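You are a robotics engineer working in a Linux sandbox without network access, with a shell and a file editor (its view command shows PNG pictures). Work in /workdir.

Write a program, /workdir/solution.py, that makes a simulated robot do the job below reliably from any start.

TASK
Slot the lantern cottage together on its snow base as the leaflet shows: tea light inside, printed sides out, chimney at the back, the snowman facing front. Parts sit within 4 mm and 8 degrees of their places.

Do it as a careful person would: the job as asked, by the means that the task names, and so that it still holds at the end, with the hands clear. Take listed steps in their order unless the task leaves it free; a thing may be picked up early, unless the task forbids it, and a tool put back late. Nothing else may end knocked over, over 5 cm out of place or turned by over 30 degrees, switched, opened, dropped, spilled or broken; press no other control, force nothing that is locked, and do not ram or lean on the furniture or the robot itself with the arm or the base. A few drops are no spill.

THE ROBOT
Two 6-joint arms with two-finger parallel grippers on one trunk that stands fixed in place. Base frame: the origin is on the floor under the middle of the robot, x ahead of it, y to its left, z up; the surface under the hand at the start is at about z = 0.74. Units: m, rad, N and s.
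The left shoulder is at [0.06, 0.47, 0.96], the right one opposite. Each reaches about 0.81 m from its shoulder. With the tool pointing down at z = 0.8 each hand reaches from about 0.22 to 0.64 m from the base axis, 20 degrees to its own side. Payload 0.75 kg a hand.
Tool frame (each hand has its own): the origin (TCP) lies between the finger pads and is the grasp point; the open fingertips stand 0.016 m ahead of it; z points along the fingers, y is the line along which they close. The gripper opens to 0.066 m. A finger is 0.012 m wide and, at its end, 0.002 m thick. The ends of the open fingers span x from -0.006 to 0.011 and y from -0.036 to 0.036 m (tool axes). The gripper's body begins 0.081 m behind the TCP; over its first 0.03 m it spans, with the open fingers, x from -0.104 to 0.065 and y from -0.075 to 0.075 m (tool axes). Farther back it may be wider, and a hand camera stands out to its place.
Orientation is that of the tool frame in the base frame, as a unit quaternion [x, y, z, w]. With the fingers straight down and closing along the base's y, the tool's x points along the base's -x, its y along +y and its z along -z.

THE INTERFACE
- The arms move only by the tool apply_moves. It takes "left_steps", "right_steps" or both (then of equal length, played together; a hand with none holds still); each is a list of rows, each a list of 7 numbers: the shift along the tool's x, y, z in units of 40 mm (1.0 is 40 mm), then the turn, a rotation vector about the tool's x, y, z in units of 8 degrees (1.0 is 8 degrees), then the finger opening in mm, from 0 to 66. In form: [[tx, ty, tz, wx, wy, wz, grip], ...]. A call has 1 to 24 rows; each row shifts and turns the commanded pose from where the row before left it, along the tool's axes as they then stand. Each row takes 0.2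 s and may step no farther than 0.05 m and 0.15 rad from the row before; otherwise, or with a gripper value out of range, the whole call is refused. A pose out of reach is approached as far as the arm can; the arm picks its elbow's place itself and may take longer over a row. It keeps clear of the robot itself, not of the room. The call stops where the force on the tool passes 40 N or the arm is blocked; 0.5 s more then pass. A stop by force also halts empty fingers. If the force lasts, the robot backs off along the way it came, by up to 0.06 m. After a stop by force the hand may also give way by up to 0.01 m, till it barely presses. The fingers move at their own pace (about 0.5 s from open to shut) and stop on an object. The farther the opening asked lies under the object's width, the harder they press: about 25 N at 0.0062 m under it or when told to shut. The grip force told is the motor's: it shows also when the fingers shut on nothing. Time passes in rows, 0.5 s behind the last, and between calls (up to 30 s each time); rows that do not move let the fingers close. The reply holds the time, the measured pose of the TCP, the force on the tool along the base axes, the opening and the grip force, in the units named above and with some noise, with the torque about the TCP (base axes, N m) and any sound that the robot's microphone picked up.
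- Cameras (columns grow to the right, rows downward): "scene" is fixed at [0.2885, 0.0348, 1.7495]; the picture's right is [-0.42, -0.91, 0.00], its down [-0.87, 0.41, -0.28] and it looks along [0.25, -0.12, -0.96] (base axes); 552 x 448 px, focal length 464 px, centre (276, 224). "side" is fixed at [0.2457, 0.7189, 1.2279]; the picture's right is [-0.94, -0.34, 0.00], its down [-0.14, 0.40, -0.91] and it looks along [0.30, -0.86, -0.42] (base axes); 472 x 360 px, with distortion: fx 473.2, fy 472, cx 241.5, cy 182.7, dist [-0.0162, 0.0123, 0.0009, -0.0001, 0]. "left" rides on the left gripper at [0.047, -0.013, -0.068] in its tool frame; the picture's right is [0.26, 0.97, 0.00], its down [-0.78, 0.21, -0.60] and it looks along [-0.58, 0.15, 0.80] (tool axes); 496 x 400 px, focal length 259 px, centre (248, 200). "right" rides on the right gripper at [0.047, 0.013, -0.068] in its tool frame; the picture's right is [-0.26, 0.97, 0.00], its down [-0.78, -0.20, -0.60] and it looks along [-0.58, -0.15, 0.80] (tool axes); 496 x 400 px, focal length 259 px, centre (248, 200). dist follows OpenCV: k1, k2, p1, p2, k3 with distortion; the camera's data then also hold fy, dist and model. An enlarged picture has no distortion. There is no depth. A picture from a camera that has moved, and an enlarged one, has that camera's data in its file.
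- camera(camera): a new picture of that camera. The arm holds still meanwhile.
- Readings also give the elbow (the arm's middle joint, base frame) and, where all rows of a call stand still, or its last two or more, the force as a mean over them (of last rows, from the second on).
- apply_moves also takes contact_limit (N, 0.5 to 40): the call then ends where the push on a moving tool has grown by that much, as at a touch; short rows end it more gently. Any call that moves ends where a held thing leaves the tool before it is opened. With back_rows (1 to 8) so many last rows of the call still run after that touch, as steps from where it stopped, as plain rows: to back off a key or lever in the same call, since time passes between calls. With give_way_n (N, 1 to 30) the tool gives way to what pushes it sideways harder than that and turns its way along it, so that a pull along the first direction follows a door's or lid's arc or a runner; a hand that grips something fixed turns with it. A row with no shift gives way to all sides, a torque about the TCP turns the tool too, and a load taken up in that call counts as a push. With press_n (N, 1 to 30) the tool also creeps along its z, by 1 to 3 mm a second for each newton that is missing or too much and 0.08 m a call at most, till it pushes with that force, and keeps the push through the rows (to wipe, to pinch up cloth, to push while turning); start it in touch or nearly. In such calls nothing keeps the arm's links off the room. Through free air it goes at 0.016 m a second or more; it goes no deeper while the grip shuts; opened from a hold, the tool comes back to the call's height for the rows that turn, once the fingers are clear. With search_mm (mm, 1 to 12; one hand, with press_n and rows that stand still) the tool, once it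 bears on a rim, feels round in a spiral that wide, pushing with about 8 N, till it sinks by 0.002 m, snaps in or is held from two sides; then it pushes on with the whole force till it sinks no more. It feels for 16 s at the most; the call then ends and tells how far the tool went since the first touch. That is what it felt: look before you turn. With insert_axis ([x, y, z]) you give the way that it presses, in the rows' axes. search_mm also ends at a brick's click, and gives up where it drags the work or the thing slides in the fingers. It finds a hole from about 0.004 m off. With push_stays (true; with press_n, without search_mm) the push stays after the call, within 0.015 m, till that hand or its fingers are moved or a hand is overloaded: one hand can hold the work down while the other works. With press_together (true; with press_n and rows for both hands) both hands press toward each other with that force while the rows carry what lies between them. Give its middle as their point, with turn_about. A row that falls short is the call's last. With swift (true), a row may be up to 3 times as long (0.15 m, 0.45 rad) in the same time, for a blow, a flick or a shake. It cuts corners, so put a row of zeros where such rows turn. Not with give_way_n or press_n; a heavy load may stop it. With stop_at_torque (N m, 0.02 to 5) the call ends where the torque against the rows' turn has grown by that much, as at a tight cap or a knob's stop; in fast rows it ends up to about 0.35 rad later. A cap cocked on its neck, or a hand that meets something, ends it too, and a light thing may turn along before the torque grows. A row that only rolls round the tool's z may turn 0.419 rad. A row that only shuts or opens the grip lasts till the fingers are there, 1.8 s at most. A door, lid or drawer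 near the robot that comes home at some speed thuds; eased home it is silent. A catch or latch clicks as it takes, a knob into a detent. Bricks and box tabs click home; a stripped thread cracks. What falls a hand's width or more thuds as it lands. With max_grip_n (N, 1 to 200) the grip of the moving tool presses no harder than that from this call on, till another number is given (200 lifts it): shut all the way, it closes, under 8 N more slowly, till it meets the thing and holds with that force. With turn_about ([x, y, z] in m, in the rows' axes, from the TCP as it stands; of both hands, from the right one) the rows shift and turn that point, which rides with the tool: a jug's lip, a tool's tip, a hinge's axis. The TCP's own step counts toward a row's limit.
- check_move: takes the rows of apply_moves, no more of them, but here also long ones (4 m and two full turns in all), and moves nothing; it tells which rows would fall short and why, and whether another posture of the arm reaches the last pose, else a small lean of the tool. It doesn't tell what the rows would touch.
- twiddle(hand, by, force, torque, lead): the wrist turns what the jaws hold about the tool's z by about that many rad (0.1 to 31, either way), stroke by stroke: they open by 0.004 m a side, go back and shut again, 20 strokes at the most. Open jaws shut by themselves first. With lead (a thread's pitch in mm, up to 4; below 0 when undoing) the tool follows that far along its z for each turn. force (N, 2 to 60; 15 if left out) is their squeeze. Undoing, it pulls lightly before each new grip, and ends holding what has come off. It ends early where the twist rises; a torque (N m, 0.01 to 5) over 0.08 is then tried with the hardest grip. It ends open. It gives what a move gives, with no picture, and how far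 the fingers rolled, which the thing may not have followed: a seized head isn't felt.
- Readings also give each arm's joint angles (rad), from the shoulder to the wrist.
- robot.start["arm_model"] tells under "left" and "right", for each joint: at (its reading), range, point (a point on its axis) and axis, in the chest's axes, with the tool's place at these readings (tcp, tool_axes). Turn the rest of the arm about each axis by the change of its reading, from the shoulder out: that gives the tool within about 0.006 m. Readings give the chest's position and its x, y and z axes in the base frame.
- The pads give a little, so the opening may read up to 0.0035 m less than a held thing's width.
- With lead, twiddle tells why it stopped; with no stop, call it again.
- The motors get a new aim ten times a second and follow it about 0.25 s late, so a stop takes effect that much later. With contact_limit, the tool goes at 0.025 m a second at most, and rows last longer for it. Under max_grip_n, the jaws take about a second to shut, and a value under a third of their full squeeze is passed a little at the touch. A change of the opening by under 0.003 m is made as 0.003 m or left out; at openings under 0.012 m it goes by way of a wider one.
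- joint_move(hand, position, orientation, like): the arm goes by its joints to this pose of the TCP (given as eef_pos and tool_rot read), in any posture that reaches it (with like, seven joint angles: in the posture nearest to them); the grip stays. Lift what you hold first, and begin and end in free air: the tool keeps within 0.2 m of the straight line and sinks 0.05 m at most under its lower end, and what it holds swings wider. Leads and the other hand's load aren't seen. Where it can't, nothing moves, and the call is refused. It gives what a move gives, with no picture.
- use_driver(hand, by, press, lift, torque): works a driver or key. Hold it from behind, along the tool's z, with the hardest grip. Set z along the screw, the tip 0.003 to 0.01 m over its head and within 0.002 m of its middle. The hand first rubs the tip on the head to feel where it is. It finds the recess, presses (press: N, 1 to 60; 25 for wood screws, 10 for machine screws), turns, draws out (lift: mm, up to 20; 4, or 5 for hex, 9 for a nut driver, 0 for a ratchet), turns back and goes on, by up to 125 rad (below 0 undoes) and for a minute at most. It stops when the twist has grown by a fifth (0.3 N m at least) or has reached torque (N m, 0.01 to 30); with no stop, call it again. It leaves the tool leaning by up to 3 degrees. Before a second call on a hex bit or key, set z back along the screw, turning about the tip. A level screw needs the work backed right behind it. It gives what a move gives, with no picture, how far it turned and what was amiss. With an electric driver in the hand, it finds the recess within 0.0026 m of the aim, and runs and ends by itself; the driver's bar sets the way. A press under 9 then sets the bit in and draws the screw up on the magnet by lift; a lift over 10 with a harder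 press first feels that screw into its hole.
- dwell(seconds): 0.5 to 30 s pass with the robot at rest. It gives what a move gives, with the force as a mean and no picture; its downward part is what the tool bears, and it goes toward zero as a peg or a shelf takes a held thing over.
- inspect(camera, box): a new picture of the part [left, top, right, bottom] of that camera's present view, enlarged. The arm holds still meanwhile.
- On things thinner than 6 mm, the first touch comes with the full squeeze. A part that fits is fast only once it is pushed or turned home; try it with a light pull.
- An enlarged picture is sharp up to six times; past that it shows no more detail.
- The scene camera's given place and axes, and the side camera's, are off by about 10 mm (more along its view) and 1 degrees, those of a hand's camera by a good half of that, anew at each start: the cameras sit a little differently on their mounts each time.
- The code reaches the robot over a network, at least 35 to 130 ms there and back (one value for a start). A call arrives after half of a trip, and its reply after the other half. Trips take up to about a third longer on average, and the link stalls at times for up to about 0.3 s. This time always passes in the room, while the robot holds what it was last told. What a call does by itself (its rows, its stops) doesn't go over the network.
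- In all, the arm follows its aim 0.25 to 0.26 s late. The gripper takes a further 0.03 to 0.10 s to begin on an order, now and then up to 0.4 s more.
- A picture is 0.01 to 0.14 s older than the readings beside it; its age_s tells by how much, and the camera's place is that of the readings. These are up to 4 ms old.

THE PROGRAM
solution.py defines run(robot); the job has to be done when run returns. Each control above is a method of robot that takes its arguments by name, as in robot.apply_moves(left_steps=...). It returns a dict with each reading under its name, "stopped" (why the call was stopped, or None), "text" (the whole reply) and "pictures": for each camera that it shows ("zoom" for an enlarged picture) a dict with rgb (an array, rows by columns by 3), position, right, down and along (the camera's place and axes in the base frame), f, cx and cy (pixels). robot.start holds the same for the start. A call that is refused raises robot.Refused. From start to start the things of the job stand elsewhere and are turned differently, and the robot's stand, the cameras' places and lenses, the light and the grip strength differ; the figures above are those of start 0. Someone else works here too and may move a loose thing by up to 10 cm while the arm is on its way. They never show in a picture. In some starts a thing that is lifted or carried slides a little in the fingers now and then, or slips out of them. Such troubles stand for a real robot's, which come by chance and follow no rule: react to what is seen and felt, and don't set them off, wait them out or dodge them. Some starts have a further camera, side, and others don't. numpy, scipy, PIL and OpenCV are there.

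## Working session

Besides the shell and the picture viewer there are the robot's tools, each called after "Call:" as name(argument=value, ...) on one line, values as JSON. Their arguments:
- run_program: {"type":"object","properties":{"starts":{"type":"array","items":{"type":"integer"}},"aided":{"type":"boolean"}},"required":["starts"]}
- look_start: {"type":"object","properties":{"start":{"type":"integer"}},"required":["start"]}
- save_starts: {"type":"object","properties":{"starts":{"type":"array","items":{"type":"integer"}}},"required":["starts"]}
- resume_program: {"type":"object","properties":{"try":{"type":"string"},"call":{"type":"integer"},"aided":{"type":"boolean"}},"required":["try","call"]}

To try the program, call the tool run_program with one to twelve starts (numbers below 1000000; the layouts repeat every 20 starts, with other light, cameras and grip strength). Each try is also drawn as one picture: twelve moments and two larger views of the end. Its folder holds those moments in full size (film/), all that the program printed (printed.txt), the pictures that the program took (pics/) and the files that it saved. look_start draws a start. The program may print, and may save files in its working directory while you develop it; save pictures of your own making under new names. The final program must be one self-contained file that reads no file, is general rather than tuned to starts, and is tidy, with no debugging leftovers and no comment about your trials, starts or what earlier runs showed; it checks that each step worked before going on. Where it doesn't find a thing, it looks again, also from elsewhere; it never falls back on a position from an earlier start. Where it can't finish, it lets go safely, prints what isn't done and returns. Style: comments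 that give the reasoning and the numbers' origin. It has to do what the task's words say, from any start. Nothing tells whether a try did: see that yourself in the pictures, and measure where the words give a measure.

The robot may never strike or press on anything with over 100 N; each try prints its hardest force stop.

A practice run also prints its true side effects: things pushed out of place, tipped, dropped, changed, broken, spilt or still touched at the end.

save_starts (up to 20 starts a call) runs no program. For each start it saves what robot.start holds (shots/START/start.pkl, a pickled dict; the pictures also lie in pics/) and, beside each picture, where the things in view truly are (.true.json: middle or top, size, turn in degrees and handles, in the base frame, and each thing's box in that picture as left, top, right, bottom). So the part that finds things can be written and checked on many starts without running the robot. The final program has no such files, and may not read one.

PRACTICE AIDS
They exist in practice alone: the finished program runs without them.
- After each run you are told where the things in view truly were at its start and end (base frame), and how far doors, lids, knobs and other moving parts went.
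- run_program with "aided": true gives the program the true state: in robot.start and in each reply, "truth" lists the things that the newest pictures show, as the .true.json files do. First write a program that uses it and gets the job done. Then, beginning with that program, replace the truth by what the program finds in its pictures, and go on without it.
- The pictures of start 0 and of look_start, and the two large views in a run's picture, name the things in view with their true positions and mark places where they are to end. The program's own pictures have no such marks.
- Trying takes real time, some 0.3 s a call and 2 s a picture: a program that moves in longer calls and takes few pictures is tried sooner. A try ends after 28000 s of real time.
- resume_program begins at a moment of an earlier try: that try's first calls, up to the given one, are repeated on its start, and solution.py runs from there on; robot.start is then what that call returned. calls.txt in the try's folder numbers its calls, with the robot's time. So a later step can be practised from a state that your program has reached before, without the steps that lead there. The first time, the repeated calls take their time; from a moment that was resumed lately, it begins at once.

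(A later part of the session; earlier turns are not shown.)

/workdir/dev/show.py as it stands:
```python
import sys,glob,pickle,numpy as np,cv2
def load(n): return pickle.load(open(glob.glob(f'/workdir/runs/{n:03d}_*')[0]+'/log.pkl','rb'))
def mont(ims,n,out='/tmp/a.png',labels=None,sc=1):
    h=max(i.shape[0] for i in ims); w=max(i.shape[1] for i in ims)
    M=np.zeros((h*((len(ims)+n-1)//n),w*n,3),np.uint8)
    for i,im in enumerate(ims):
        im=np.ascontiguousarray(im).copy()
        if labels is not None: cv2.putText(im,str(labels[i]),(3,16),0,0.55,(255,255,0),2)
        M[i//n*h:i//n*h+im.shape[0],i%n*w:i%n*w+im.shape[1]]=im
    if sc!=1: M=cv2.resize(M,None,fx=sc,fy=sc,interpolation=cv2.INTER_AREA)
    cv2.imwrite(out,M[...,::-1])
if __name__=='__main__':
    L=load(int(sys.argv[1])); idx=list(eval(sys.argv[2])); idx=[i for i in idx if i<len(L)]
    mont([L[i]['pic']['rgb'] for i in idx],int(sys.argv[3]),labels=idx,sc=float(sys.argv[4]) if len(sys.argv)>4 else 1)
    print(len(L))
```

```bash
cd /workdir && cat dev/p9_job.py dev/hooks.py dev/mk.sh; cat dev/ed.py dev/ov.py dev/seats.py dev/bias.py; nproc
```

```text
# ---------------------------------------------------------------------------------------------
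# The job. Neither arm reaches both its racks and the far slots with the tool upright, so the
# board is slid toward the arm at work, and back to its place at the end.
# ---------------------------------------------------------------------------------------------

LOOSE = {"roof": (-110, 230, 0), "tea light": (-110, 170, 0), "chimney": (-135, -80, 0)}  # where to look first


class Job:
    def __init__(self, robot):
        self.rig = Rig(robot, shift(z=BOARD_Z))
        self.scene = Scene(self.rig)
        self.hands, self.parts = Hands(self.scene), self.scene.parts
        self.house, self.garden = list(self.parts.values())[:7], list(self.parts.values())[7:]
        self.surveyed = False

    def locate_board(self):
        """Finds the board roughly; if the first pictures don't show it, in new ones with the arms elsewhere."""
        board = find_board(self.rig.robot.start["pictures"].values())
        for aside in (230, 400):
            if board is None:
                self.rig.together({arm: arm.swing(arm.joints, arm.posture(pointing_down(
                    360, aside * np.sign(arm.link.shoulder[1]), 310, 0))) for arm in self.rig.arms})
                board = find_board([self.rig.robot.camera(camera=name)["pictures"][name]
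                                    for name in self.rig.robot.start["pictures"]])
        if board is None:
            raise Trouble("the board is nowhere to be seen")
        self.rig.reckoner.board = self.rig.home = board
        for arm in self.rig.arms:
            arm.hand.pose = self.rig.reckoner.hand_at(arm, arm.joints)

    def survey(self):
        """Calibrates both cameras, and finds the board's exact place and the loose parts."""
        self.locate_board()
        for name, spot in LOOSE.items():
            self.parts[name].pose = shift(*spot)
        for arm, spot, names in ((self.rig.left, (-125, 200, 0), ("roof", "tea light")),
                                 (self.rig.right, (-135, -90, 0), ("chimney",))):
            for height in (250, 200):
                self.hands.view(spot, height, [arm])
                if self.scene.calibrate(arm):
                    break
            else:
                raise Trouble(f"the {arm.side} fingers aren't seen")
            picture = self.scene.look(arm)
            if "chimney" in names:
                picture = self.scene.snap(arm, spot, 2.3)
            for name in names:
                self.scene.search(picture, arm, self.parts[name])
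        self.rig.home, self.surveyed = self.rig.reckoner.board, True

    def persist(self, done, attempt, part, tries=6):
        """Makes attempts at a part until done says so; after a trouble the hands back off and look."""
        for _ in range(tries):
            if done():
                return
            try:
                attempt()
            except Trouble as trouble:
                print(f"{part.name}: {trouble}")
                self.hands.recover(part, isinstance(trouble, Lost))
        if not done():
            raise Trouble(f"the {part.name} doesn't get to its place")

    def free_places(self, part):
        """Sets of poses in which a loose part can be put down on the board, the nearest first."""
        tree, lean = self.scene.obstacles([part]), part.world()[2, 2]
        # Upright parts stay so. An upturned chimney is let go tipped over so far that it falls on its side.
        rest = part.grounded(turn(Y_AXIS, 0 if lean > 0.7 else 90 if lean > -0.7 else 110))
        spots = itertools.product((-120, -105, -90), range(-290, 291, 20))
        for x, y in sorted(spots, key=lambda spot: np.linalg.norm(spot - part.world()[:2, 3])):
            poses = [shift(x, y) @ turn(Z_AXIS, yaw) @ rest @ turn(Z_AXIS, roll)
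                     for yaw in range(0, 360, 90) for roll in range(0, 360, 90 if lean < 0.7 else 360)]
            yield [pose for pose in poses if on_board(apply(pose, part.corners), -8).all()
                   and room(tree, pose, part.shape.points()) > 16]

    def put_aside(self, part):
        """Puts a part down on a free place of the board, with the nearer hand that can."""
        world = apply(self.rig.reckoner.board, part.world()[:3, 3])
        arms = sorted(self.rig.arms, key=lambda arm: np.linalg.norm(arm.link.shoulder - world))
        for poses in filter(None, self.free_places(part)):
            for arm in arms:
                plan = self.hands.choose(arm, part, poses, 40)
                if plan:
                    self.hands.take(arm, part, plan[0])
                    return self.hands.set_down(arm, part, plan[1])
        raise Trouble("no hand can put it on the board")

    def gather(self, part, lower_than=np.inf):
        """Sees that a loose part is on the board, to ride along, and not on its head."""
        def done():
            bottom = apply(part.pose, part.corners)[:, 2].min()
            return part.known and part.parent is None and -4 < bottom < lower_than and part.pose[2, 2] > -0.7

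        self.persist(done, lambda: self.put_aside(part) if part.known else self.hands.find(part), part)

    def bring_board(self, arm, parts, height):
        """Slides the board as little as will let the arm carry these parts at this height of its tool."""
        spots = np.array([pose[:3, 3] for part in parts for pose in (part.pose, part.footing() @ part.goals[0])])
        reach = np.sqrt(STRETCH ** 2 - (BOARD_Z + height - WRIST[2] - arm.link.shoulder[2]) ** 2) - 8

        def excess(board):
            return np.linalg.norm((apply(board, spots) - arm.link.shoulder)[:, :2], axis=1).max() - reach

        if excess(self.rig.reckoner.board) > 4:
            # The leaflet stands just behind the board, which may overhang the table's front by a fifth.
            home = self.rig.home
            places = [shift(-pull, aside) @ home for pull in range(20, 116, 5) for aside in range(-240, 251, 5)
                      if pull == 20 or home[0, 3] - pull >= 395]
            self.hands.slide(min(places, key=lambda place: 50 * max(excess(place), 0)
                                 + np.linalg.norm(place[:2, 3] - home[:2, 3])))

    def empty_hands(self):
        """A held plate goes back into its rack, and a loose part onto the board."""
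        for arm in self.rig.arms:
            for part in self.hands.held(arm):
                def attempt():
                    if part.rests:
                        return self.put_aside(part)
                    return self.hands.seat(arm, part, Node(part.rack), [RACK_DEPTH])

                self.persist(lambda: part.parent is None, attempt, part, 2)

    def install(self, arm, part):
        def attempt():
            if part.parent is None and (part.rests or not part.known):
                self.gather(part)
            error = part.error()
            leaning = not part.rests and part.parent is None and np.abs(error[:3] / [6, 6, 2]).max() < 1
            targets = [part.support.world() @ goal for goal in part.goals]
            plan = self.hands.choose(arm, part, targets, 0 if leaning else part.gates[0] + 25)
            if plan is None:
                raise Trouble(f"the {arm.side} arm can't bring it to its place")
            if leaning:
                self.hands.grasp(arm, part, plan[0])
                self.hands.stand(arm, part, plan[1])
            else:
                place = Node(plan[1])
                place.attach(part.support)
                self.hands.take(arm, part, plan[0])
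                self.hands.seat(arm, part, place, part.gates)
            self.scene.check(arm, part)

        self.persist(lambda: part.placed or isinstance(part.support, Part) and not part.support.placed, attempt, part)
        self.empty_hands()

    def review(self, parts, arms=None):
        """Looks at the house from the side, which shows how its plates lean. True if these parts sit well."""
        middle = (RING_X, 0, 45)
        doubted = [part for part in parts if part.placed]
        for yaws in ((80, 60, 40), (50, 30, 10)):  # a part counts as out of place if both views say so
            arm = self.hands.view(middle, 190, arms, 24, yaws)
            if arm is None:
                continue
            whole, close = self.scene.look(arm), self.scene.snap(arm, middle, 2.4)
            for part in doubted[:]:
                before = part.pose
                share, hits = self.scene.measure(close if part in self.house else whole, arm, part,
                                                 part.stances(), LOOSE_FIT)
                if hits < 12 or share < 0.45:  # too little of it shows from here
                    part.pose = before
                if part.sits():
                    doubted.remove(part)
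            if not doubted:
                break
        for part in doubted:
            part.placed = False
        return all(part.placed for part in parts)

    def build_house(self):
        arm, gables, walls, (roof, chimney) = self.rig.left, self.house[1:3], self.house[3:5], self.house[5:]
        for part in self.house:
            if part.rests and not part.placed:
                self.gather(part)
        self.bring_board(arm, [part for part in self.house if not part.placed or part in (roof, chimney)], 190)
        for part in (chimney, roof):  # they come off again if something under them is amiss
            if not all(under.placed for under in self.house[:self.house.index(part)]):
                self.gather(part, 30)
        for _ in range(4):
            if roof.placed:
                break
            for gable in gables:  # upright, they would leave a wall only 1 mm at each end
                gable.slant = 0.0 if all(wall.placed for wall in walls) else SLANT
            for part in self.house[:5]:
                self.install(arm, part)
            for gable in gables:
                gable.slant = 0.0
            if self.review(gables + walls, [arm]):
                self.install(arm, roof)
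        self.install(arm, chimney)
        self.review(gables + [roof, chimney], [arm])

    def build_garden(self):
        self.bring_board(self.rig.right, [part for part in self.garden if not part.placed], 240)
        for part in self.garden:
            self.install(self.rig.right, part)

    def return_board(self):
        # A little short of where it lay, so that it can't run into the leaflet's stand.
        place = shift(-15) @ self.rig.home
        if np.linalg.norm((place - self.rig.reckoner.board)[:2, 3]) > 20:
            self.hands.slide(place)

    def advance(self):
        """Does the first stage that is still open. True once the finished cottage has passed a last look."""
        self.empty_hands()
        if not self.surveyed:
            self.survey()
        elif not all(part.placed for part in self.house):
            self.build_house()
        elif not all(part.placed for part in self.garden):
            self.build_garden()
        else:
            self.return_board()
            return self.review(self.house[1:3] + self.house[5:] + self.garden)
        return False

    def wind_up(self):
        """Leaves nothing in the hands, the board where it was, and the arms clear."""
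        steps = [self.empty_hands, self.return_board] if self.surveyed else []
        for step in steps + [lambda arm=arm: self.hands.park(arm) for arm in self.rig.arms]:
            try:
                step()
            except Trouble as trouble:
                print(f"While winding up: {trouble}")


def run(robot):
    job, troubles = Job(robot), 0
    for _ in range(14):  # four stages, if nothing has to be done again
        try:
            if job.advance():
                break
        except Trouble as trouble:
            print(trouble)
            troubles += 1
            if troubles == 4:
                break
    job.wind_up()
    missing = [name for name, part in job.parts.items() if not part.placed]
    print(f"Not in place: {', '.join(missing)}." if missing else "The cottage is built.")

# ===== development hooks =====
import pickle, copy, traceback, time, os, builtins
np.set_printoptions(precision=1,suppress=True,linewidth=200)
TIMES={}; LOG=[]; CALLS=[0]; NOW=[0]; TR=[]; BRIEF=[]; JOB=[None]; TRUTH=[None]
def tr(*a): TR.append(' '.join(map(str,a)))
def brief(*a): tr('***',*a); BRIEF.append(f'c{CALLS[0]} '+' '.join(map(str,a)))
def _overlay(pic,fit):
    im=np.ascontiguousarray(pic.rgb).copy()
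    for m in fit.matches:
        if m[0] is pic:
            uv=pic.traced(*m[1:4])[1]; miss=fit.misses(*m[:5])[2]
            for u,e,s in zip(uv,miss,m[5]):
                cv2.circle(im,tuple(np.rint(u).astype(int)),1,(0,255,0) if abs(e)<1.5 and s>.25 else (255,0,255),-1)
    return im
def _state(scene):
    return dict(reck=copy.deepcopy(scene.reckoner.__dict__),base=scene.base.pose.copy(),
      parts={n:(p.pose.copy(),p.parent.name if p.parent else None,p.known,p.placed,p.spread.copy()) for n,p in scene.parts.items()},
      arms={a.side:dict(joints=a.joints.copy(),hand=a.hand.pose.copy(),mount=a.camera.pose.copy(),opening=a.opening,aim=a.aim.copy(),sag=a.sag.copy(),grip=a.grip,reading=a.reading.copy()) for a in scene.rig.arms})
_Fit=Fit; LAST=[None]
class Fit(_Fit):
    def __init__(s,*a,**k): _Fit.__init__(s,*a,**k); LAST[0]=s
def _log(scene,arm,picture,st,im,**k):
    LOG.append(dict(side=arm.side,pic=dict(rgb=picture.rgb,f=picture.f,cx=picture.centre[0]+.5,cy=picture.centre[1]+.5),state=st,after=_state(scene),overlay=im,call=CALLS[0],truth=TRUTH[0],home=JOB[0].rig.home if JOB[0] else None,**k)); return len(LOG)-1
_reg=Scene.register
def _register(self,arm,picture):
    st=_state(self); before=arm.hand.pose.copy(); ok=_reg(self,arm,picture); f=LAST[0]
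    i=_log(self,arm,picture,st,_overlay(picture,f),ok=ok,blunt=[n for n,p in self.parts.items() if not p.sharp])
    fx=[b for b in self.things() if not b.rides_on(arm.hand)]
    tr(f'  #{i} c{CALLS[0]} {arm.side[0]} z{picture.f/259.2:.1f}','ok' if ok else 'FAIL','%.2f/%d'%f.support(fx),'dh',to_six(inverse(before)@arm.hand.pose))
    if not ok: brief('regfail',i)
    return ok
Scene.register=_register
_meas=Scene.measure
def _measure(self,picture,arm,part,guesses,spread):
    if LOG[-1]['pic']['rgb'] is not picture.rgb:
        i=_log(self,arm,picture,_state(self),np.ascontiguousarray(picture.rgb).copy()); tr(f'  #{i} c{CALLS[0]} {arm.side[0]} z{picture.f/259.2:.1f}')
    elif not TR[-1].startswith('  #'): tr('  #')
    before=part.pose.copy(); r=_meas(self,picture,arm,part,guesses,spread); e=LOG[-1]
    e['measure']=dict(part=part.name,guesses=guesses,spread=spread); e['after']=_state(self)
    for b,pl,w,s in picture.marks(self.bodies(arm)):
        if b is part:
            _,uv,nm=picture.traced(b,pl,w); off,sc=picture.seek(uv,nm,s,3)
            for u,o,q in zip(uv,off,sc): cv2.circle(e['overlay'],tuple(np.rint(u).astype(int)),1,(0,255,255) if abs(o)<1.5 and q>.25 else (255,128,0),-1)
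    TR[-1]+=' | '+part.name+' %.2f/%d '%r+str(to_six(inverse(before)@part.pose))
    return r
Scene.measure=_measure
_search=Scene.search
def _search2(self,picture,arm,part):
    st=_state(self); r=_search(self,picture,arm,part); im=np.ascontiguousarray(picture.rgb).copy()
    if r:
        for b,pl,w,s in picture.marks(self.bodies(arm),4):
            if b is part:
                for u in picture.traced(b,pl,w)[1]: cv2.circle(im,tuple(np.rint(u).astype(int)),1,(255,255,0),-1)
    i=_log(self,arm,picture,st,im); tr(f'  #{i} c{CALLS[0]} search',part.name,r,apply(part.pose,part.middle),part.pose[:3,2].round(2).tolist(),round(heading(part.pose[:3,0]))); return r
Scene.search=_search2
def _trace(cls,name,show=lambda s,a,r:'',before=None):
    old=getattr(cls,name)
    def new(self,*a,**k):
        if before: tr(f'{name} c{CALLS[0]} t{NOW[0]:.0f}',before(self,a))
        try: r=old(self,*a,**k)
        except Trouble as e:
            if not hasattr(e,'told'): e.told=1; brief(name,'TROUBLE',e)
            raise
        if show: tr(f'  {name} c{CALLS[0]}',show(self,a,r))
        return r
    setattr(cls,name,new)
_settle=Arm.settle
def _settle2(s,point,place,*a,**k):
    ms=[]; f=s.aim_at
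    def g(*x,**y): f(*x,**y); ms.append(place-apply(s.hand.pose,point))
    s.aim_at=g
    try: r=_settle(s,point,place,*a,**k)
    finally: del s.aim_at
    tr(f'  settle c{CALLS[0]}',r,*ms); return r
Arm.settle=_settle2
_trace(Arm,'sink',lambda s,a,r:f'{a[1]:.1f} -> {apply(s.hand.pose,a[0])} F {s.force}')
_trace(Arm,'set_grip',lambda s,a,r:f'{s.side[0]} {a[0]} -> {s.opening:.1f}')
_trace(Hands,'travel',lambda s,a,r:f'{a[0].side[0]} to {a[1][:3,3]} err {gap_between(a[1],a[0].hand.pose)} t{NOW[0]:.0f}')
_trace(Hands,'grasp',None,lambda s,a:a[1].name+' lean %.0f'%(np.arccos(-(a[1].world()@a[2])[2,2])/DEG))
_trace(Hands,'seat',None,lambda s,a:a[1].name+f' {a[2].world()[:3,3]}')
_trace(Hands,'set_down',None,lambda s,a:a[1].name+f' {a[2][:3,3]}')
_trace(Hands,'let_go',None,lambda s,a:f'err {a[1].error()}')
_trace(Hands,'find',None,lambda s,a:a[0].name)
_trace(Hands,'slide',lambda s,a,r:f'board {to_six(s.rig.reckoner.board)}',lambda s,a:f'{to_six(a[0])}')
_trace(Scene,'calibrate',lambda s,a,r:f'{r} {a[0].camera.pose[:3,3]}')
_trace(Part,'sits',lambda s,a,r:f'{s.name} {r} {s.error()}')
_trace(Job,'review',lambda s,a,r:f'{r}',lambda s,a:'')
_trace(Hands,'recover',None,lambda s,a:f'{a[0].name} lost={a[1]}')
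_trace(Job,'locate_board',lambda s,a,r:f'{to_six(s.rig.reckoner.board)}')
_snap=Scene.snap
def _snap2(self,arm,*a,**k):
    p=_snap(self,arm,*a,**k); return p
def print(*a): brief('PRINT',*a)
_init=Job.__init__
def _init2(s,*a): _init(s,*a); JOB[0]=s
Job.__init__=_init2
class Counted:
    def __init__(s,robot): s._r=robot; s.start=robot.start; s.Refused=robot.Refused
    def __getattr__(s,n):
        f=getattr(s._r,n)
        def g(**k):
            CALLS[0]+=1; t=time.time(); r=f(**k); TIMES[n]=TIMES.get(n,0)+time.time()-t; NOW[0]=r.get('t',NOW[0])
            if NOW[0]>1150 and n=='camera': raise RuntimeError('time cap')
            if r.get('truth'): TRUTH[0]=r['truth']
            if r.get('stopped'): brief('STOPPED',r['stopped'])
            snd=[l for l in r['text'].split('\n') if 'sound' in l.lower() or 'heard' in l.lower()]
            if snd: brief('SOUND',snd)
            return r
        return g
_run=run
def run(robot):
    t=time.time(); t0=time.process_time()
    try: _run(Counted(robot))
    except Exception as e:
        tr(traceback.format_exc()); brief('EXC',repr(e))
        try:
            for c in ('left','right','scene'): robot.camera(camera=c)
        except Exception: pass
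    pickle.dump(LOG,open('log.pkl','wb')); open('trace.txt','w').write('\n'.join(TR)+'\n')
    builtins.print('; '.join(BRIEF)[-700:])
    builtins.print({k:int(v) for k,v in TIMES.items()},'placed',sum(p.placed for p in JOB[0].parts.values()),'real',int(time.time()-t),'cpu',int(time.process_time()-t0),'sim',int(NOW[0]),'calls',CALLS[0],'pics',len(LOG))
#!/bin/bash
cd /workdir; cat dev/p[1-8]_*.py ${1:-dev/p9_job.py} dev/hooks.py > solution.py; python3 -c "import solution"
def sub(f,a,b):
    f='/workdir/dev/'+f; s=open(f).read(); assert s.count(a)==1,(f,a,s.count(a)); open(f,'w').write(s.replace(a,b))
def cut(f,a,b,new):
    """replace from a up to (not including) b; b None: to the end"""
    f='/workdir/dev/'+f; s=open(f).read(); assert s.count(a)==1,(f,a,s.count(a)); i=s.index(a); j=len(s) if b is None else s.index(b,i+1); open(f,'w').write(s[:i]+new+s[j:])
import sys,glob,pickle; sys.path.insert(0,'/workdir/dev')
from show import mont
d=sorted(glob.glob('/workdir/runs/'+sys.argv[1]+'*'))[0]; L=pickle.load(open(d+'/log.pkl','rb')); idx=[i for i in eval(sys.argv[2]) if i<len(L)]
raw=len(sys.argv)>5
mont([L[i]['pic']['rgb'] if raw else L[i]['overlay'] for i in idx],int(sys.argv[3]),labels=idx,sc=float(sys.argv[4]) if len(sys.argv)>4 else 1)
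import re,sys,glob,numpy as np
np.set_printoptions(precision=1,suppress=True,linewidth=200)
V=lambda s:[np.array(x.split(),float) for x in re.findall(r'\[([-\d. e+]+)\]',s)]
for f in sorted(glob.glob('/workdir/runs/'+sys.argv[1]+'*/trace.txt')):
    cur=None; out=[]
    for l in open(f):
        if l.startswith('seat'):
            name=re.match(r'seat c\d+ t\d+ ([a-z ]+) ',l)[1]; cur=dict(name=name,place=V(l)[0],tries=[]); out.append(cur)
        elif l.startswith(('let_go','grasp','recover')): cur=None
        elif cur and l.startswith('  settle'): cur['tries'].append(dict(n=len(V(l)),miss=V(l)[-1],s=[]))
        elif cur and l.startswith('  sink') and cur['tries']: cur['tries'][-1]['s'].append(V(l)[0])
    print(f.split('/')[-2],' '.join(f"{c['name'].replace(' fir ','')[:6].replace(' ','')}:"+''.join(str(t['n']) for t in c['tries']) for c in out))
    if len(sys.argv)>2:
        for c in out:
            if re.search(sys.argv[2],c['name']):
                for t in c['tries'][:4]: print('    ',c['name'][:5],'at',-t['miss'],'->',*[s-[*c['place'][:2],0] for s in t['s']])
exec(open('/workdir/dev/dv.py').read())
np.set_printoptions(precision=1)
NM={'door gable':'door gable','back gable':'back gable','tall fir foot':'tall fir foot','short fir foot':'short fir foot','snowman':'snowman','fence':'picket fence','chimney':'chimney','roof':'snowy roof','tea light':'battery tea light','tall fir top':'tall fir top','short fir top':'short fir top','right wall':'side wall','left wall':'side wall'}
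P=make_parts(Node())
for name in sys.argv[2:]:
  A=[]
  for d in sorted(glob.glob('/workdir/runs/'+sys.argv[1]+'*')):
    L=pickle.load(open(d+'/log.pkl','rb')); out=[]
    for i,e in enumerate(L):
        if e.get('measure',{}).get('part')==name and e['after']['parts'][name][1] and e['truth']:
            st=e['after']; W=st['arms'][e['side']]['hand']@st['parts'][name][0]; W=inverse(st['base'])@W
            ts=[t for t in e['truth'] if t['name']==NM[name]]; b=[t for t in e['truth'] if t['name']=='snow base']
            if not b or not ts or abs(W[1,3])>120 or W[0,3]<-90: continue
            B=shift(*(np.array(b[0]['centre'][:2])*1000),750)@turn(Z_AXIS,b[0]['yaw']+90)
            est=apply(W,P[name].middle); cs=[apply(inverse(B),np.array(t['centre'])*1000) for t in ts]; k=np.argmin([np.linalg.norm(c-est) for c in cs]); t=ts[k]
            out.append((i,est-cs[k],wrap(heading(W[:3,0])-(t['yaw']-b[0]['yaw']),90),np.arccos(W[2,2])/DEG,t['tilt']))
    if out:
        print(d[-11:],name,*[f'#{o[0]}{o[1]} y{o[2]:.1f} t{o[3]:.1f}/{o[4]};' for o in out[:3]]); A+=[o[1] for o in out[:3]]
  print(name,np.mean(A,0),np.std(A,0))
2
```

```bash
cd /workdir && ls runs | tail -12; grep -n "seat\|grasp" runs/029_start21/trace.txt | head; awk '/seat.*door gable/{f=1} f{print; n++} n>45{exit}' runs/029_start21/trace.txt | cut -c1-220; python3 dev/seats.py 029
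```

```text
029_start39
030_start20
030_start21
030_start27
mock0_
mock11_
mock13_
mock16_
mock17_
mock18_
mock2_
mock7_
25:grasp c31 t49 tea light lean 0
30:seat c37 t66 tea light [24.9  0.2 14.5]
41:grasp c52 t85 door gable lean 0
46:seat c58 t95 door gable [-6.1 -0.  14.5]
88:*** seat TROUBLE the door gable doesn't go in
93:seat c127 t177 door gable [-5.8 -0.1 14.6]
120:*** seat TROUBLE the door gable doesn't go in
125:seat c192 t256 door gable [-5.8 -0.6 14.6]
149:*** seat TROUBLE the door gable isn't in the hand
seat c58 t95 door gable [-6.1 -0.  14.5]
  travel c59 l to [ -6.2  -0.3 118.4] err [ 1.5 -2.2  4.2 -0.3 -0.8 -0. ] t100
  #16 c60 l z1.0 ok 0.86/225 dh [ 0.4  0.3 -0.5  0.1 -0.  -0. ] | door gable 0.68/32 [-0.  -0.1 -0.4 -0.1  0.   0. ]
  #17 c62 l z2.5 ok 0.63/168 dh [ 0.3  0.  -0.1 -0.  -0.  -0. ] | door gable 0.74/79 [ 0.1 -1.4  0.7 -1.3 -0.   0. ]
  settle c64 True [ 1.7 -2.3  1.8] [-0.7  0.1 -0.5]
  sink c65 9.0 -> [-5.1  0.1 13.8] F [-6.8  6.9  5.9]
  sink c66 3.0 -> [-4.4 -3.2 12.5] F [-7.3  6.5  6.8]
  sink c67 3.0 -> [-4.8 -4.4 12.1] F [-5.1  4.6  9.4]
  #18 c69 l z2.5 ok 0.52/143 dh [ 0.3  0.   0.3 -0.  -0.  -0. ] | door gable 0.78/120 [ 0.1  4.   0.9  3.2 -0.1  0. ]
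  settle c71 True [ 1.5 -2.5  0.1] [ 0.3 -0.7 -0.2]
  sink c72 9.0 -> [-4.5 -0.8 12.2] F [-6.9  7.8  5.3]
  sink c73 3.0 -> [-3.9 -2.2 11.6] F [-8.4  9.   7.7]
  sink c74 3.0 -> [-3.5 -2.5 11.6] F [-7.1  8.3 12.1]
  #19 c76 l z2.5 ok 0.51/144 dh [ 0.1  0.  -0.1 -0.1 -0.  -0.1] | door gable 0.66/67 [-0.   1.4  0.8  0.9  0.  -0. ]
  settle c78 True [ 0.5 -1.5  0.2] [ 0.4 -0.7  0.6]
  sink c79 9.0 -> [-4.8  0.6 13.1] F [-6.7  6.5  7.4]
  sink c80 3.0 -> [-4.8 -1.3 12.3] F [-5.   5.5  9.2]
  sink c81 3.0 -> [-3.7 -1.7 12.3] F [-7.3  8.2 11.7]
  #20 c83 l z2.5 ok 0.53/164 dh [ 0.1 -0.1  0.2  0.  -0.   0.1] | door gable 0.78/126 [ 0.   3.   0.8  2.5 -0.1 -0. ]
  settle c87 True [ 1.  -3.4 -1.1] [-0.4  0.   2.3] [-0.4  1.2  1.7] [0.1 0.1 0.4]
  sink c88 9.0 -> [-4.7 -2.4 12.8] F [-5.7  6.3  6.5]
  sink c89 3.0 -> [-3.6 -3.4 12.6] F [-7.7 10.1  7.5]
  sink c90 3.0 -> [-3.  -3.7 12.4] F [-3.9  7.  12.8]
  #21 c92 l z2.5 ok 0.51/162 dh [-0.1 -0.   0.3 -0.  -0.   0. ] | door gable 0.63/70 [ 0.1  1.9 -0.1  1.6 -0.  -0. ]
  settle c95 True [ 0.5 -2.8  1.7] [1.4 1.2 0. ] [-0.1  0.  -0.1]
  sink c96 9.0 -> [-4.6 -1.  13.4] F [-5.2  6.8  5.8]
  sink c97 3.0 -> [-3.8 -3.4 12.1] F [-7.   7.2  6.7]
  sink c98 3.0 -> [-3.7 -3.5 12.1] F [-6.8  5.7 11.1]
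  #22 c100 l z2.5 FAIL 0.48/145 dh [0. 0. 0. 0. 0. 0.]
*** regfail 22
  #23 c101 l z1.0 ok 0.79/233 dh [ 0.   0.   0.1  0.1 -0.   0.1] | door gable 0.70/35 [-0.   1.1  0.2  0.7  0.  -0. ]
  settle c104 True [ 0.7 -3.3 -0.7] [-0.9 -0.7  1.6] [-0.6 -0.5  1.2]
  sink c105 9.0 -> [-4.8 -1.4 12.9] F [-5.5  6.6  6.4]
  sink c106 3.0 -> [-4.5 -2.9 12.6] F [-4.5  6.2 10.5]
  #24 c108 l z2.5 ok 0.50/150 dh [-0.2  0.1  0.  -0.  -0.   0. ] | door gable 0.80/130 [ 0.2  3.5  0.3  3.2 -0.2 -0. ]
  settle c111 True [ 0.9 -2.8 -1.2] [-0.1 -1.4  1.2] [-0.5  0.   0.7]
  sink c112 9.0 -> [-4.2  1.1 12.7] F [-6.9  8.8  6.1]
  sink c113 3.0 -> [-3.8  0.9 12.7] F [-6.3 10.  10. ]
  #25 c115 l z2.5 ok 0.55/158 dh [-0.5 -0.1  0.  -0.1 -0.  -0. ] | door gable 0.71/77 [-0.   1.3  0.2  1.1  0.  -0.1]
  settle c118 True [ 0.6 -2.6 -0.4] [0.1 0.2 2.3] [-0.5 -0.7  0.5]
  sink c119 9.0 -> [-4.2 -3.6 10.8] F [-7.8  8.7  6.2]
  sink c120 6.8 -> [-1.  -4.2 10.7] F [-7.7 11.  11.8]
*** seat TROUBLE the door gable doesn't go in
*** PRINT door gable: the door gable doesn't go in
recover c121 t171 door gable lost=False
  #26 c124 l z1.0 ok 0.87/225 dh [ 0.2 -0.1  0.2  0.1  0.   0.1] | door gable 0.52/25 [ 1.4 -1.4 -0.3 -0.4 -0.9  0.1]
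029_start20 teali:222 doorg:4 backg:2 right:2 leftw:2 roof:2 chimne:344432 chimne: roof:2 chimne:2 tallfo:3 shortf:2 tallto:23 shortt:24 snowma:3 fence:2
029_start21 teali:5 doorg:22243333 doorg:23266366 doorg:6666
029_start27 teali:2 doorg:4 backg:3 right:3 leftw:5 roof:3 chimne:32433 tallfo:2 shortf:2 tallto:22 shortt:13 snowma:2 fence:4
029_start30 teali:2 doorg:22251663 doorg:23534232 backg:1 right:3 leftw:4 roof:1 chimne:33 tallfo:5 shortf:3 tallto:32 shortt:22 snowma:2 fence:3
029_start38 teali:4 doorg:2 backg:2 right:33 leftw:2 roof:5 chimne:41 tallfo:6 shortf:2 tallto:33 shortt:22 snowma:2 fence:2
029_start39 teali:3 doorg:3 backg:1 right:5 leftw:2 roof:1 chimne:4 tallfo:2 shortf:1 tallto:22 shortt:23 snowma:2 fence:3
```

```bash
cd /workdir && cat dev/dv.py dev/mock.py dev/x5.py; cat dev/tru.py
```

```text
import sys,glob,pickle,time,os
D='/workdir/dev/'; sys.path.insert(0,D)
for f in sorted(glob.glob(D+'p[1-9]_*.py')): exec(compile(open(f).read(),f,'exec'))
from show import load,mont
np.set_printoptions(precision=2,suppress=True,linewidth=170)
def campose(p):
    return squared_up(frame(np.c_[p['right'],p['down'],p['along']],np.array(p['position'])*1000))
def overlay(pic,bodies,fit=None,up=1):
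    im=cv2.resize(pic.rgb,None,fx=up,fy=up,interpolation=cv2.INTER_CUBIC)
    if fit is None:
        for b,place,way,step in pic.marks(bodies,3):
            for u in pic.traced(b,place,way)[1]:
                u=np.rint((u+.5)*up-.5).astype(int); im[u[1],u[0]]=(255,0,255) if up==1 else (255,255,0)
    else:
        for m in fit.matches:
            if m[0] is pic:
                uv=pic.traced(*m[1:4])[1]; miss=fit.misses(*m[:5])[2]
                for u,e,s in zip(uv,miss,m[5]):
                    cv2.circle(im,tuple(np.rint((u+.5)*up-.5).astype(int)),1,(0,255,0) if abs(e)<1.5 and s>.25 else (255,0,255),-1)
    return im
def synth(pic,bodies):
    ids,o,p,c=pic.draw(bodies); return c[ids].clip(0,255).astype('u1')
def rectify(pic,P,a0,a1,b0,b1,sc=6,grid=10,gain=1.0,shape=None):
    """plane: P's y (to the left) and z (up), at P's x=0"""
    a,b=np.meshgrid(np.arange(a1,a0,-1/sc),np.arange(b1,b0,-1/sc))
    uv=pic.project(apply(P,np.stack([0*a,a,b],-1))).astype('f4')
    im=cv2.remap(pic.rgb,uv,None,cv2.INTER_CUBIC)
    im=(255*(im/255.)**(1/gain)).astype('u1')
    o=im.copy()
    for k in range(int(np.ceil(a0/grid))*grid,int(a1)+1,grid):
        x=int(round((a1-k)*sc)); cv2.line(o,(x,0),(x,9999),(255,255,255)); cv2.putText(im,str(k),(x+1,im.shape[0]-3),0,.35,(255,255,0))
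    for k in range(int(np.ceil(b0/grid))*grid,int(b1)+1,grid):
        y=int(round((b1-k)*sc)); cv2.line(o,(0,y),(9999,y),(255,255,255)); cv2.putText(im,str(k),(0,y-1),0,.35,(255,255,0))
    im=cv2.addWeighted(im,.75,o,.25,0)
    if shape is not None:
        for e in shape.edges():
            if (e[:,0]<0).all(): cv2.line(im,*[tuple(np.rint(np.array([(a1-p[1])*sc,(b1-p[2])*sc])*8).astype(int)) for p in e],(255,0,255),1,cv2.LINE_AA,3)
    return im
def views(L,B):
    """group pictures by camera pose"""
    cams={}; pics=[]
    for e in L:
        p=e['pic']; key=(e['cam'],e['r']['t'] if e['cam'] in('left','right') else 0)
        if key not in cams:
            cams[key]=Node(inverse(B)@campose(p),name=e['cam']); cams[key].read=cams[key].pose.copy(); cams[key].r=e['r']; cams[key].pics=[]
        pics.append(Picture(p,cams[key])); cams[key].pics.append(pics[-1])
    return list(cams.values()),pics
BASES={0:(570,-40),1:(420,-40),2:(470,-90),3:(520,-40),7:(520,-140),10:(470,-140),13:(520,-40),18:(520,-40),14:(470,-90),16:(470,-90),15:(520,-90),17:(570,-40),19:(420,-90)}
def base_of(i): return BASES.get(i%20,(470,-40))
class _R:
    def __init__(s,i): s.start=pickle.load(open(f'/workdir/shots/{i%20}/start.pkl','rb'))
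def loadlog(prefix): return pickle.load(open(sorted(glob.glob('/workdir/runs/'+prefix+'*'))[0]+'/log.pkl','rb'))
def rebuild(e,layout,key='state'):
    import copy
    rig=Rig(_R(layout),np.eye(4)); sc=Scene(rig); st=e[key]
    rig.reckoner.__dict__.update(copy.deepcopy(st['reck'])); sc.base.pose=st['base'].copy()
    for a in rig.arms:
        d=st['arms'][a.side]; a.joints=d['joints'].copy(); a.hand.pose=d['hand'].copy(); a.camera.pose=d['mount'].copy(); a.opening=d['opening']; a.aim=d.get("aim"); a.sag=d.get("sag"); a.grip=d.get("grip")
        for sg,t in zip((1,-1),a.tips): t.pose=shift(y=sg*a.opening/2)
    for n,(pose,par,known,placed,*spread) in st["parts"].items():
        p=sc.parts[n]; p.pose=pose.copy(); p.parent={None:None,'left hand':rig.left.hand,'right hand':rig.right.hand}[par]; p.known=known; p.placed=placed; p.spread=spread[0] if spread else p.spread
    arm=rig.arms[e['side']=='right']
    return sc,arm,Picture(e['pic'],arm.camera)
def truth_of(e,key):
    return [t for t in (e['truth'] or []) if key in t['name']]
import sys,os,json,glob,pickle
src=open('/workdir/solution.py').read(); exec(compile(src,'solution.py','exec'))
BASES={0:(570,-40),1:(420,-40),2:(470,-90),3:(520,-40),7:(520,-140),10:(470,-140),13:(520,-40),18:(520,-40),14:(470,-90),16:(470,-90),15:(520,-90),17:(570,-40),19:(420,-90)}
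def CUR(): return [l for l in ['- - - -']+TR if l[:4] in('gras','seat','slid','set_','- - ')][-1].split(' ',3)[3][:14]
class Refused(Exception): pass
class Mock:
    Refused=Refused
    def __init__(s,i):
        s.start=pickle.load(open(f'/workdir/shots/{i}/start.pkl','rb')); s.start.pop('truth',None); b=BASES.get(i,(470,-40)); s.t=0
        s.rig=Rig(s,shift(*b,750)); s.sc=Scene(s.rig); P=s.sc.parts; T={}; s.worst={}
        for f in glob.glob(f'/workdir/shots/{i}/pics/*.true.json'):
            for t in json.load(open(f))['things']: T[t['name']]=t
        for n,m in(('battery tea light','tea light'),('snowy roof','roof'),('chimney','chimney')):
            t=T[n]; p=P[m]; p.known=True; c=np.array(t['centre'])*1000-[*b,750]; rot=turn(Z_AXIS,t['yaw']+90)
            if m=='roof': rot=turn(Y_AXIS,-t['tilt'])@rot
            if m=='chimney': rot=turn(Z_AXIS,{11:90,18:-14}.get(i,t['yaw']))@turn(Y_AXIS,{11:-90,18:-108}.get(i,t['tilt']))
            p.pose=shift(*c)@rot@shift(*-p.middle)
        s.aq={a:a.joints.copy() for a in s.rig.arms}; s.holding=None
    def reply(s):
        r=dict(t=s.t,stopped=None,text='')
        for a in s.rig.arms:
            T=a.link.forward(a.joints)[0]; q=np.zeros(7); q[a.link.used]=a.joints*DEG
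            r.update({a.side+'_eef_pos':T[:3,3]/1000,a.side+'_tool_rot':Rotation.from_matrix(T[:3,:3]).as_quat(),a.side+'_joint angles':q,a.side+'_opening':a.opening/1000,a.side+'_contact_force':[0,0,0]})
        return r
    def apply_moves(s,left_steps=None,right_steps=None):
        n=len(left_steps or right_steps); assert 1<=n<=24; s.t+=.2*n+.6; P=s.sc.parts
        old={a:a.link.forward(a.joints)[0] for a in s.rig.arms}; sliding=all(12<a.opening<17 and a.grip==0 for a in s.rig.arms)
        for a,rows in zip(s.rig.arms,(left_steps,right_steps)):
            held=[p for p in P.values() if p.parent is a.hand]; tree=s.sc.obstacles(held) if rows else None
            for row in rows or []:
                six=np.multiply(row[:6],[40,40,40,8,8,8]); assert np.linalg.norm(six[:3])<=50 and np.linalg.norm(six[3:])<=8.59,six
                a.aim=a.aim@to_pose(six); q=a.link.solve(a.aim,s.aq[a]); assert q is not None,'unreachable'
                assert ((q>a.link.limits[:,0])&(q<a.link.limits[:,1])).all(),q
                s.aq[a]=q; a.joints=np.clip(a.joints,q-a.sag-FRICTION,q-a.sag+FRICTION); a.hand.pose=s.rig.reckoner.hand_at(a,a.joints); a.grip=row[6]
                if not sliding:
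                    w=min(room(tree,a.hand.pose,a.wrist.shape.points()),headroom(a.hand.pose,a.wrist.shape.points()))
                    if w<12: s.worst[CUR()]=min(s.worst.get(CUR(),99),int(w))
            if not rows or sliding and a.grip==0: continue
            if a.grip>0:
                for p in held:
                    p.attach(None)
                    e=p.error()
                    if np.abs(e[:2]).max()<4 and abs(e[2])<8: p.pose=shift(z=e[2])@p.pose
                    elif p.name=='chimney' and -.7<p.pose[2,2]<-.1: p.pose=shift(*p.pose[:2,3])@p.grounded(turn(Z_AXIS,heading(p.pose[:3,2]))@turn(Y_AXIS,90))
                    elif p.rests and p.pose[2,3]<10 and on_board(p.pose[:3,3]): p.pose=p.grounded(p.pose)
                a.opening=a.grip
            elif not held:
                d={p:np.linalg.norm(apply(inverse(a.hand.pose)@p.pose,p.shape.points())-[0,0,8],axis=1).min() for p in P.values()}; p=min(d,key=d.get)
                if apply(a.hand.pose,[0,0,16])[2]<10 and p.name not in('tea light','chimney') or d[p]>14: a.opening=15
                else: p.attach(a.hand); a.opening={'tea light':35,'chimney':11.9}.get(p.name,2.5); a.opening+=6*(p.name=='chimney')
            for sg,t in zip((1,-1),a.tips): t.pose=shift(y=sg*a.opening/2)
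        if sliding:
            d=np.mean([apply(a.link.forward(a.joints)[0],[0,0,11])-apply(old[a],[0,0,11]) for a in s.rig.arms],0); s.rig.reckoner.board=shift(*d[:2])@s.rig.reckoner.board
            for a in s.rig.arms: a.hand.pose=s.rig.reckoner.hand_at(a,a.joints)
        l,r=s.rig.arms; g=np.linalg.norm(l.hand.pose[:2,3]-r.hand.pose[:2,3])
        if g<230: s.worst['hands%d'%CALLS[0]]=round(g)
        return s.reply()
    def shot(s,side,box=None):
        a=s.rig.arms[side=='right']; d=dict(s.start['pictures'][side])
        if box: z=496/(box[2]-box[0]); d.update(f=d['f']*z,cx=(d['cx']-box[0])*z,cy=(d['cy']-box[1])*z)
        ids,o,p,c=Picture(d,a.camera).draw(s.sc.bodies(a)); d['rgb']=c[ids].clip(0,255).astype('u1'); return d
    def camera(s,camera): return dict(text='',pictures={camera:s.shot(camera)})
    def inspect(s,camera,box): return dict(text='',pictures={'zoom':s.shot(camera,box)})
i=int(sys.argv[1]); os.makedirs(f'/workdir/runs/mock{i}_',exist_ok=True); os.chdir(f'/workdir/runs/mock{i}_'); m=Mock(i); run(m)
builtins.print('layout',i,'sim',int(m.t),'close',m.worst,'maxerr',np.max([np.abs(p.error()) for p in m.sc.parts.values()],0),[l.split('[')[1][:16] for l in TR if l.startswith('slide')])
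class Job:
    def __init__(s,*a): s.parts={}; s.rig=Rig(*a)
    def review(s): pass
    def locate_board(s): pass
def run(robot):
    job=Job(robot,shift(405,0,750)); rig=job.rig; rng=np.random.default_rng(0); R=lambda a: np.round(a,2).tolist(); DATA=[]
    def cmd(Q): rig.play({a:a.rows_to([a.link.forward(q)[0] for q in qs]) for a,qs in Q.items()})
    def jac(a,pt):
        sp=[apply(rig.reckoner.hand_at(a,a.joints+s),pt) for s in np.r_[np.zeros((1,6)),.1*np.eye(6)]]
        return sp[0],(np.array(sp[1:])-sp[0]).T/.1
    for label,goals,pts in (('A',{rig.left:pointing_down(107,154,164,0),rig.right:pointing_down(25,-150,110,90)},(30,70)),
                        ('B',{rig.left:pointing_down(-14,120,110,90),rig.right:pointing_down(20,-200,160,0)},(90,70))):
        rig.together({a:a.swing(a.joints,a.posture(shift(z=25)@g)) for a,g in goals.items()}); rig.together({a:a.line(g,8) for a,g in goals.items()})
        pt={a:np.array([0,0,z]) for a,z in zip(goals,pts)}; P={a:apply(a.hand.pose,pt[a])-[0,0,6] for a in goals}
        for a in goals: tr(label,a.side,a.joints,R(a.sag),R(jac(a,pt[a])[1][:,:5].T))
        C={a:a.link.solve(a.aim,a.joints) for a in goals}; top={a:a.joints[1] for a in goals}
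        def miss(a,G):
            p,J=jac(a,pt[a]); s=J[:,1]; return np.r_[(G-p-s*(G[2]-p[2])/s[2])[:2],p[2]-G[2]]
        for nm,ru,prof,centre in (('fast',(.35,.7),(1,1,.4,0),0),('slow',(.35,.7),(1,1,.7,.45,.2,0),0),('ctr',(.35,.7),(1,1,.4,0),1),('big',(.7,1.2),(1,1,.55,.2,0),0)):
            E={a:[] for a in goals}; D={a:[] for a in goals}; Z={a:[] for a in goals}; Qe={a:[] for a in goals}; bias={a:np.zeros(6) for a in goals}
            for k in range(5):
                G={a:P[a]+[*rng.uniform(-1.5,1.5,2),0] for a in goals}
                for stroke in range(2):
                    Q={}; want={}
                    for a in goals:
                        p,J=jac(a,pt[a]); w=a.joints.copy(); w[2:4]+=np.linalg.solve(J[:,1:4],G[a]-p)[1:]; want[a]=w
                        sg=np.array([np.sign(J[2,2]),1]); Q[a]=[]
                        for s in prof:
                            c=C[a].copy(); c[2:4]=w[2:4]+a.sag[2:4]+sg*(np.array(ru)*s+FRICTION[2:4]*(1 if s==1 else -1)); Q[a].append(c)
                        C[a]=Q[a][-1]
                    cmd(Q)
                    for a in goals: E[a].append(miss(a,G[a])); Qe[a].append((a.joints-want[a])[1:4])
                m0={a:miss(a,G[a]) for a in goals}; zs={a:[] for a in goals}
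                for step in range(2):
                    Q={}
                    for a in goals:
                        p,J=jac(a,pt[a]); c=C[a].copy(); 
                        if centre: c[2:4]=a.joints[2:4]+a.sag[2:4]
                        if step==0: c[1]=a.joints[1]+a.sag[1]+FRICTION[1]
                        Q[a]=[c+np.eye(6)[1]*s*(-5/J[2,1]) for s in (.33,.67,1)]; C[a]=Q[a][-1]
                    cmd(Q)
                    for a in goals: zs[a].append(miss(a,G[a])[2])
                for a in goals: D[a].append(miss(a,G[a])[:2]-m0[a][:2]); Z[a].append(np.diff([m0[a][2],*zs[a]]))
                Q={}
                for a in goals:
                    c=C[a].copy(); c[1]=top[a]+a.sag[1]-FRICTION[1]-1; d=c.copy(); d[1]=top[a]+a.sag[1]+FRICTION[1]; Q[a]=[c,c,c,d-np.eye(6)[1]*.5,d]; C[a]=d
                cmd(Q)
            for a in goals:
                tr(label,nm,a.side[0],'land',np.mean(E[a],0),R(np.std(E[a],0)[:2]),'q',R(np.mean(Qe[a],0)),R(np.std(Qe[a],0)),'drift',R(np.mean(D[a],0)),R(np.std(D[a],0)),'z',*np.array(Z[a]))
import sys,pickle,glob,numpy as np
L=pickle.load(open(sorted(glob.glob('/workdir/runs/'+sys.argv[1]+'*'))[0]+'/log.pkl','rb'))
for key in sys.argv[2:]:
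    last=None; print('\n'+key,end=': ')
    for i,e in enumerate(L):
        for t in e['truth'] or []:
            if key in t['name']:
                s=f"{np.rint(np.array(t['centre'])*1000).astype(int)} y{t['yaw']:.0f} t{t['tilt']}"
                if s!=last: print(f'#{i}',s,end='; ')
                last=s
```

```bash
cd /workdir && python3 dev/ov.py 029_start21 "[14,15,16,17,18,19]" 3
```

```text
(no output)
```

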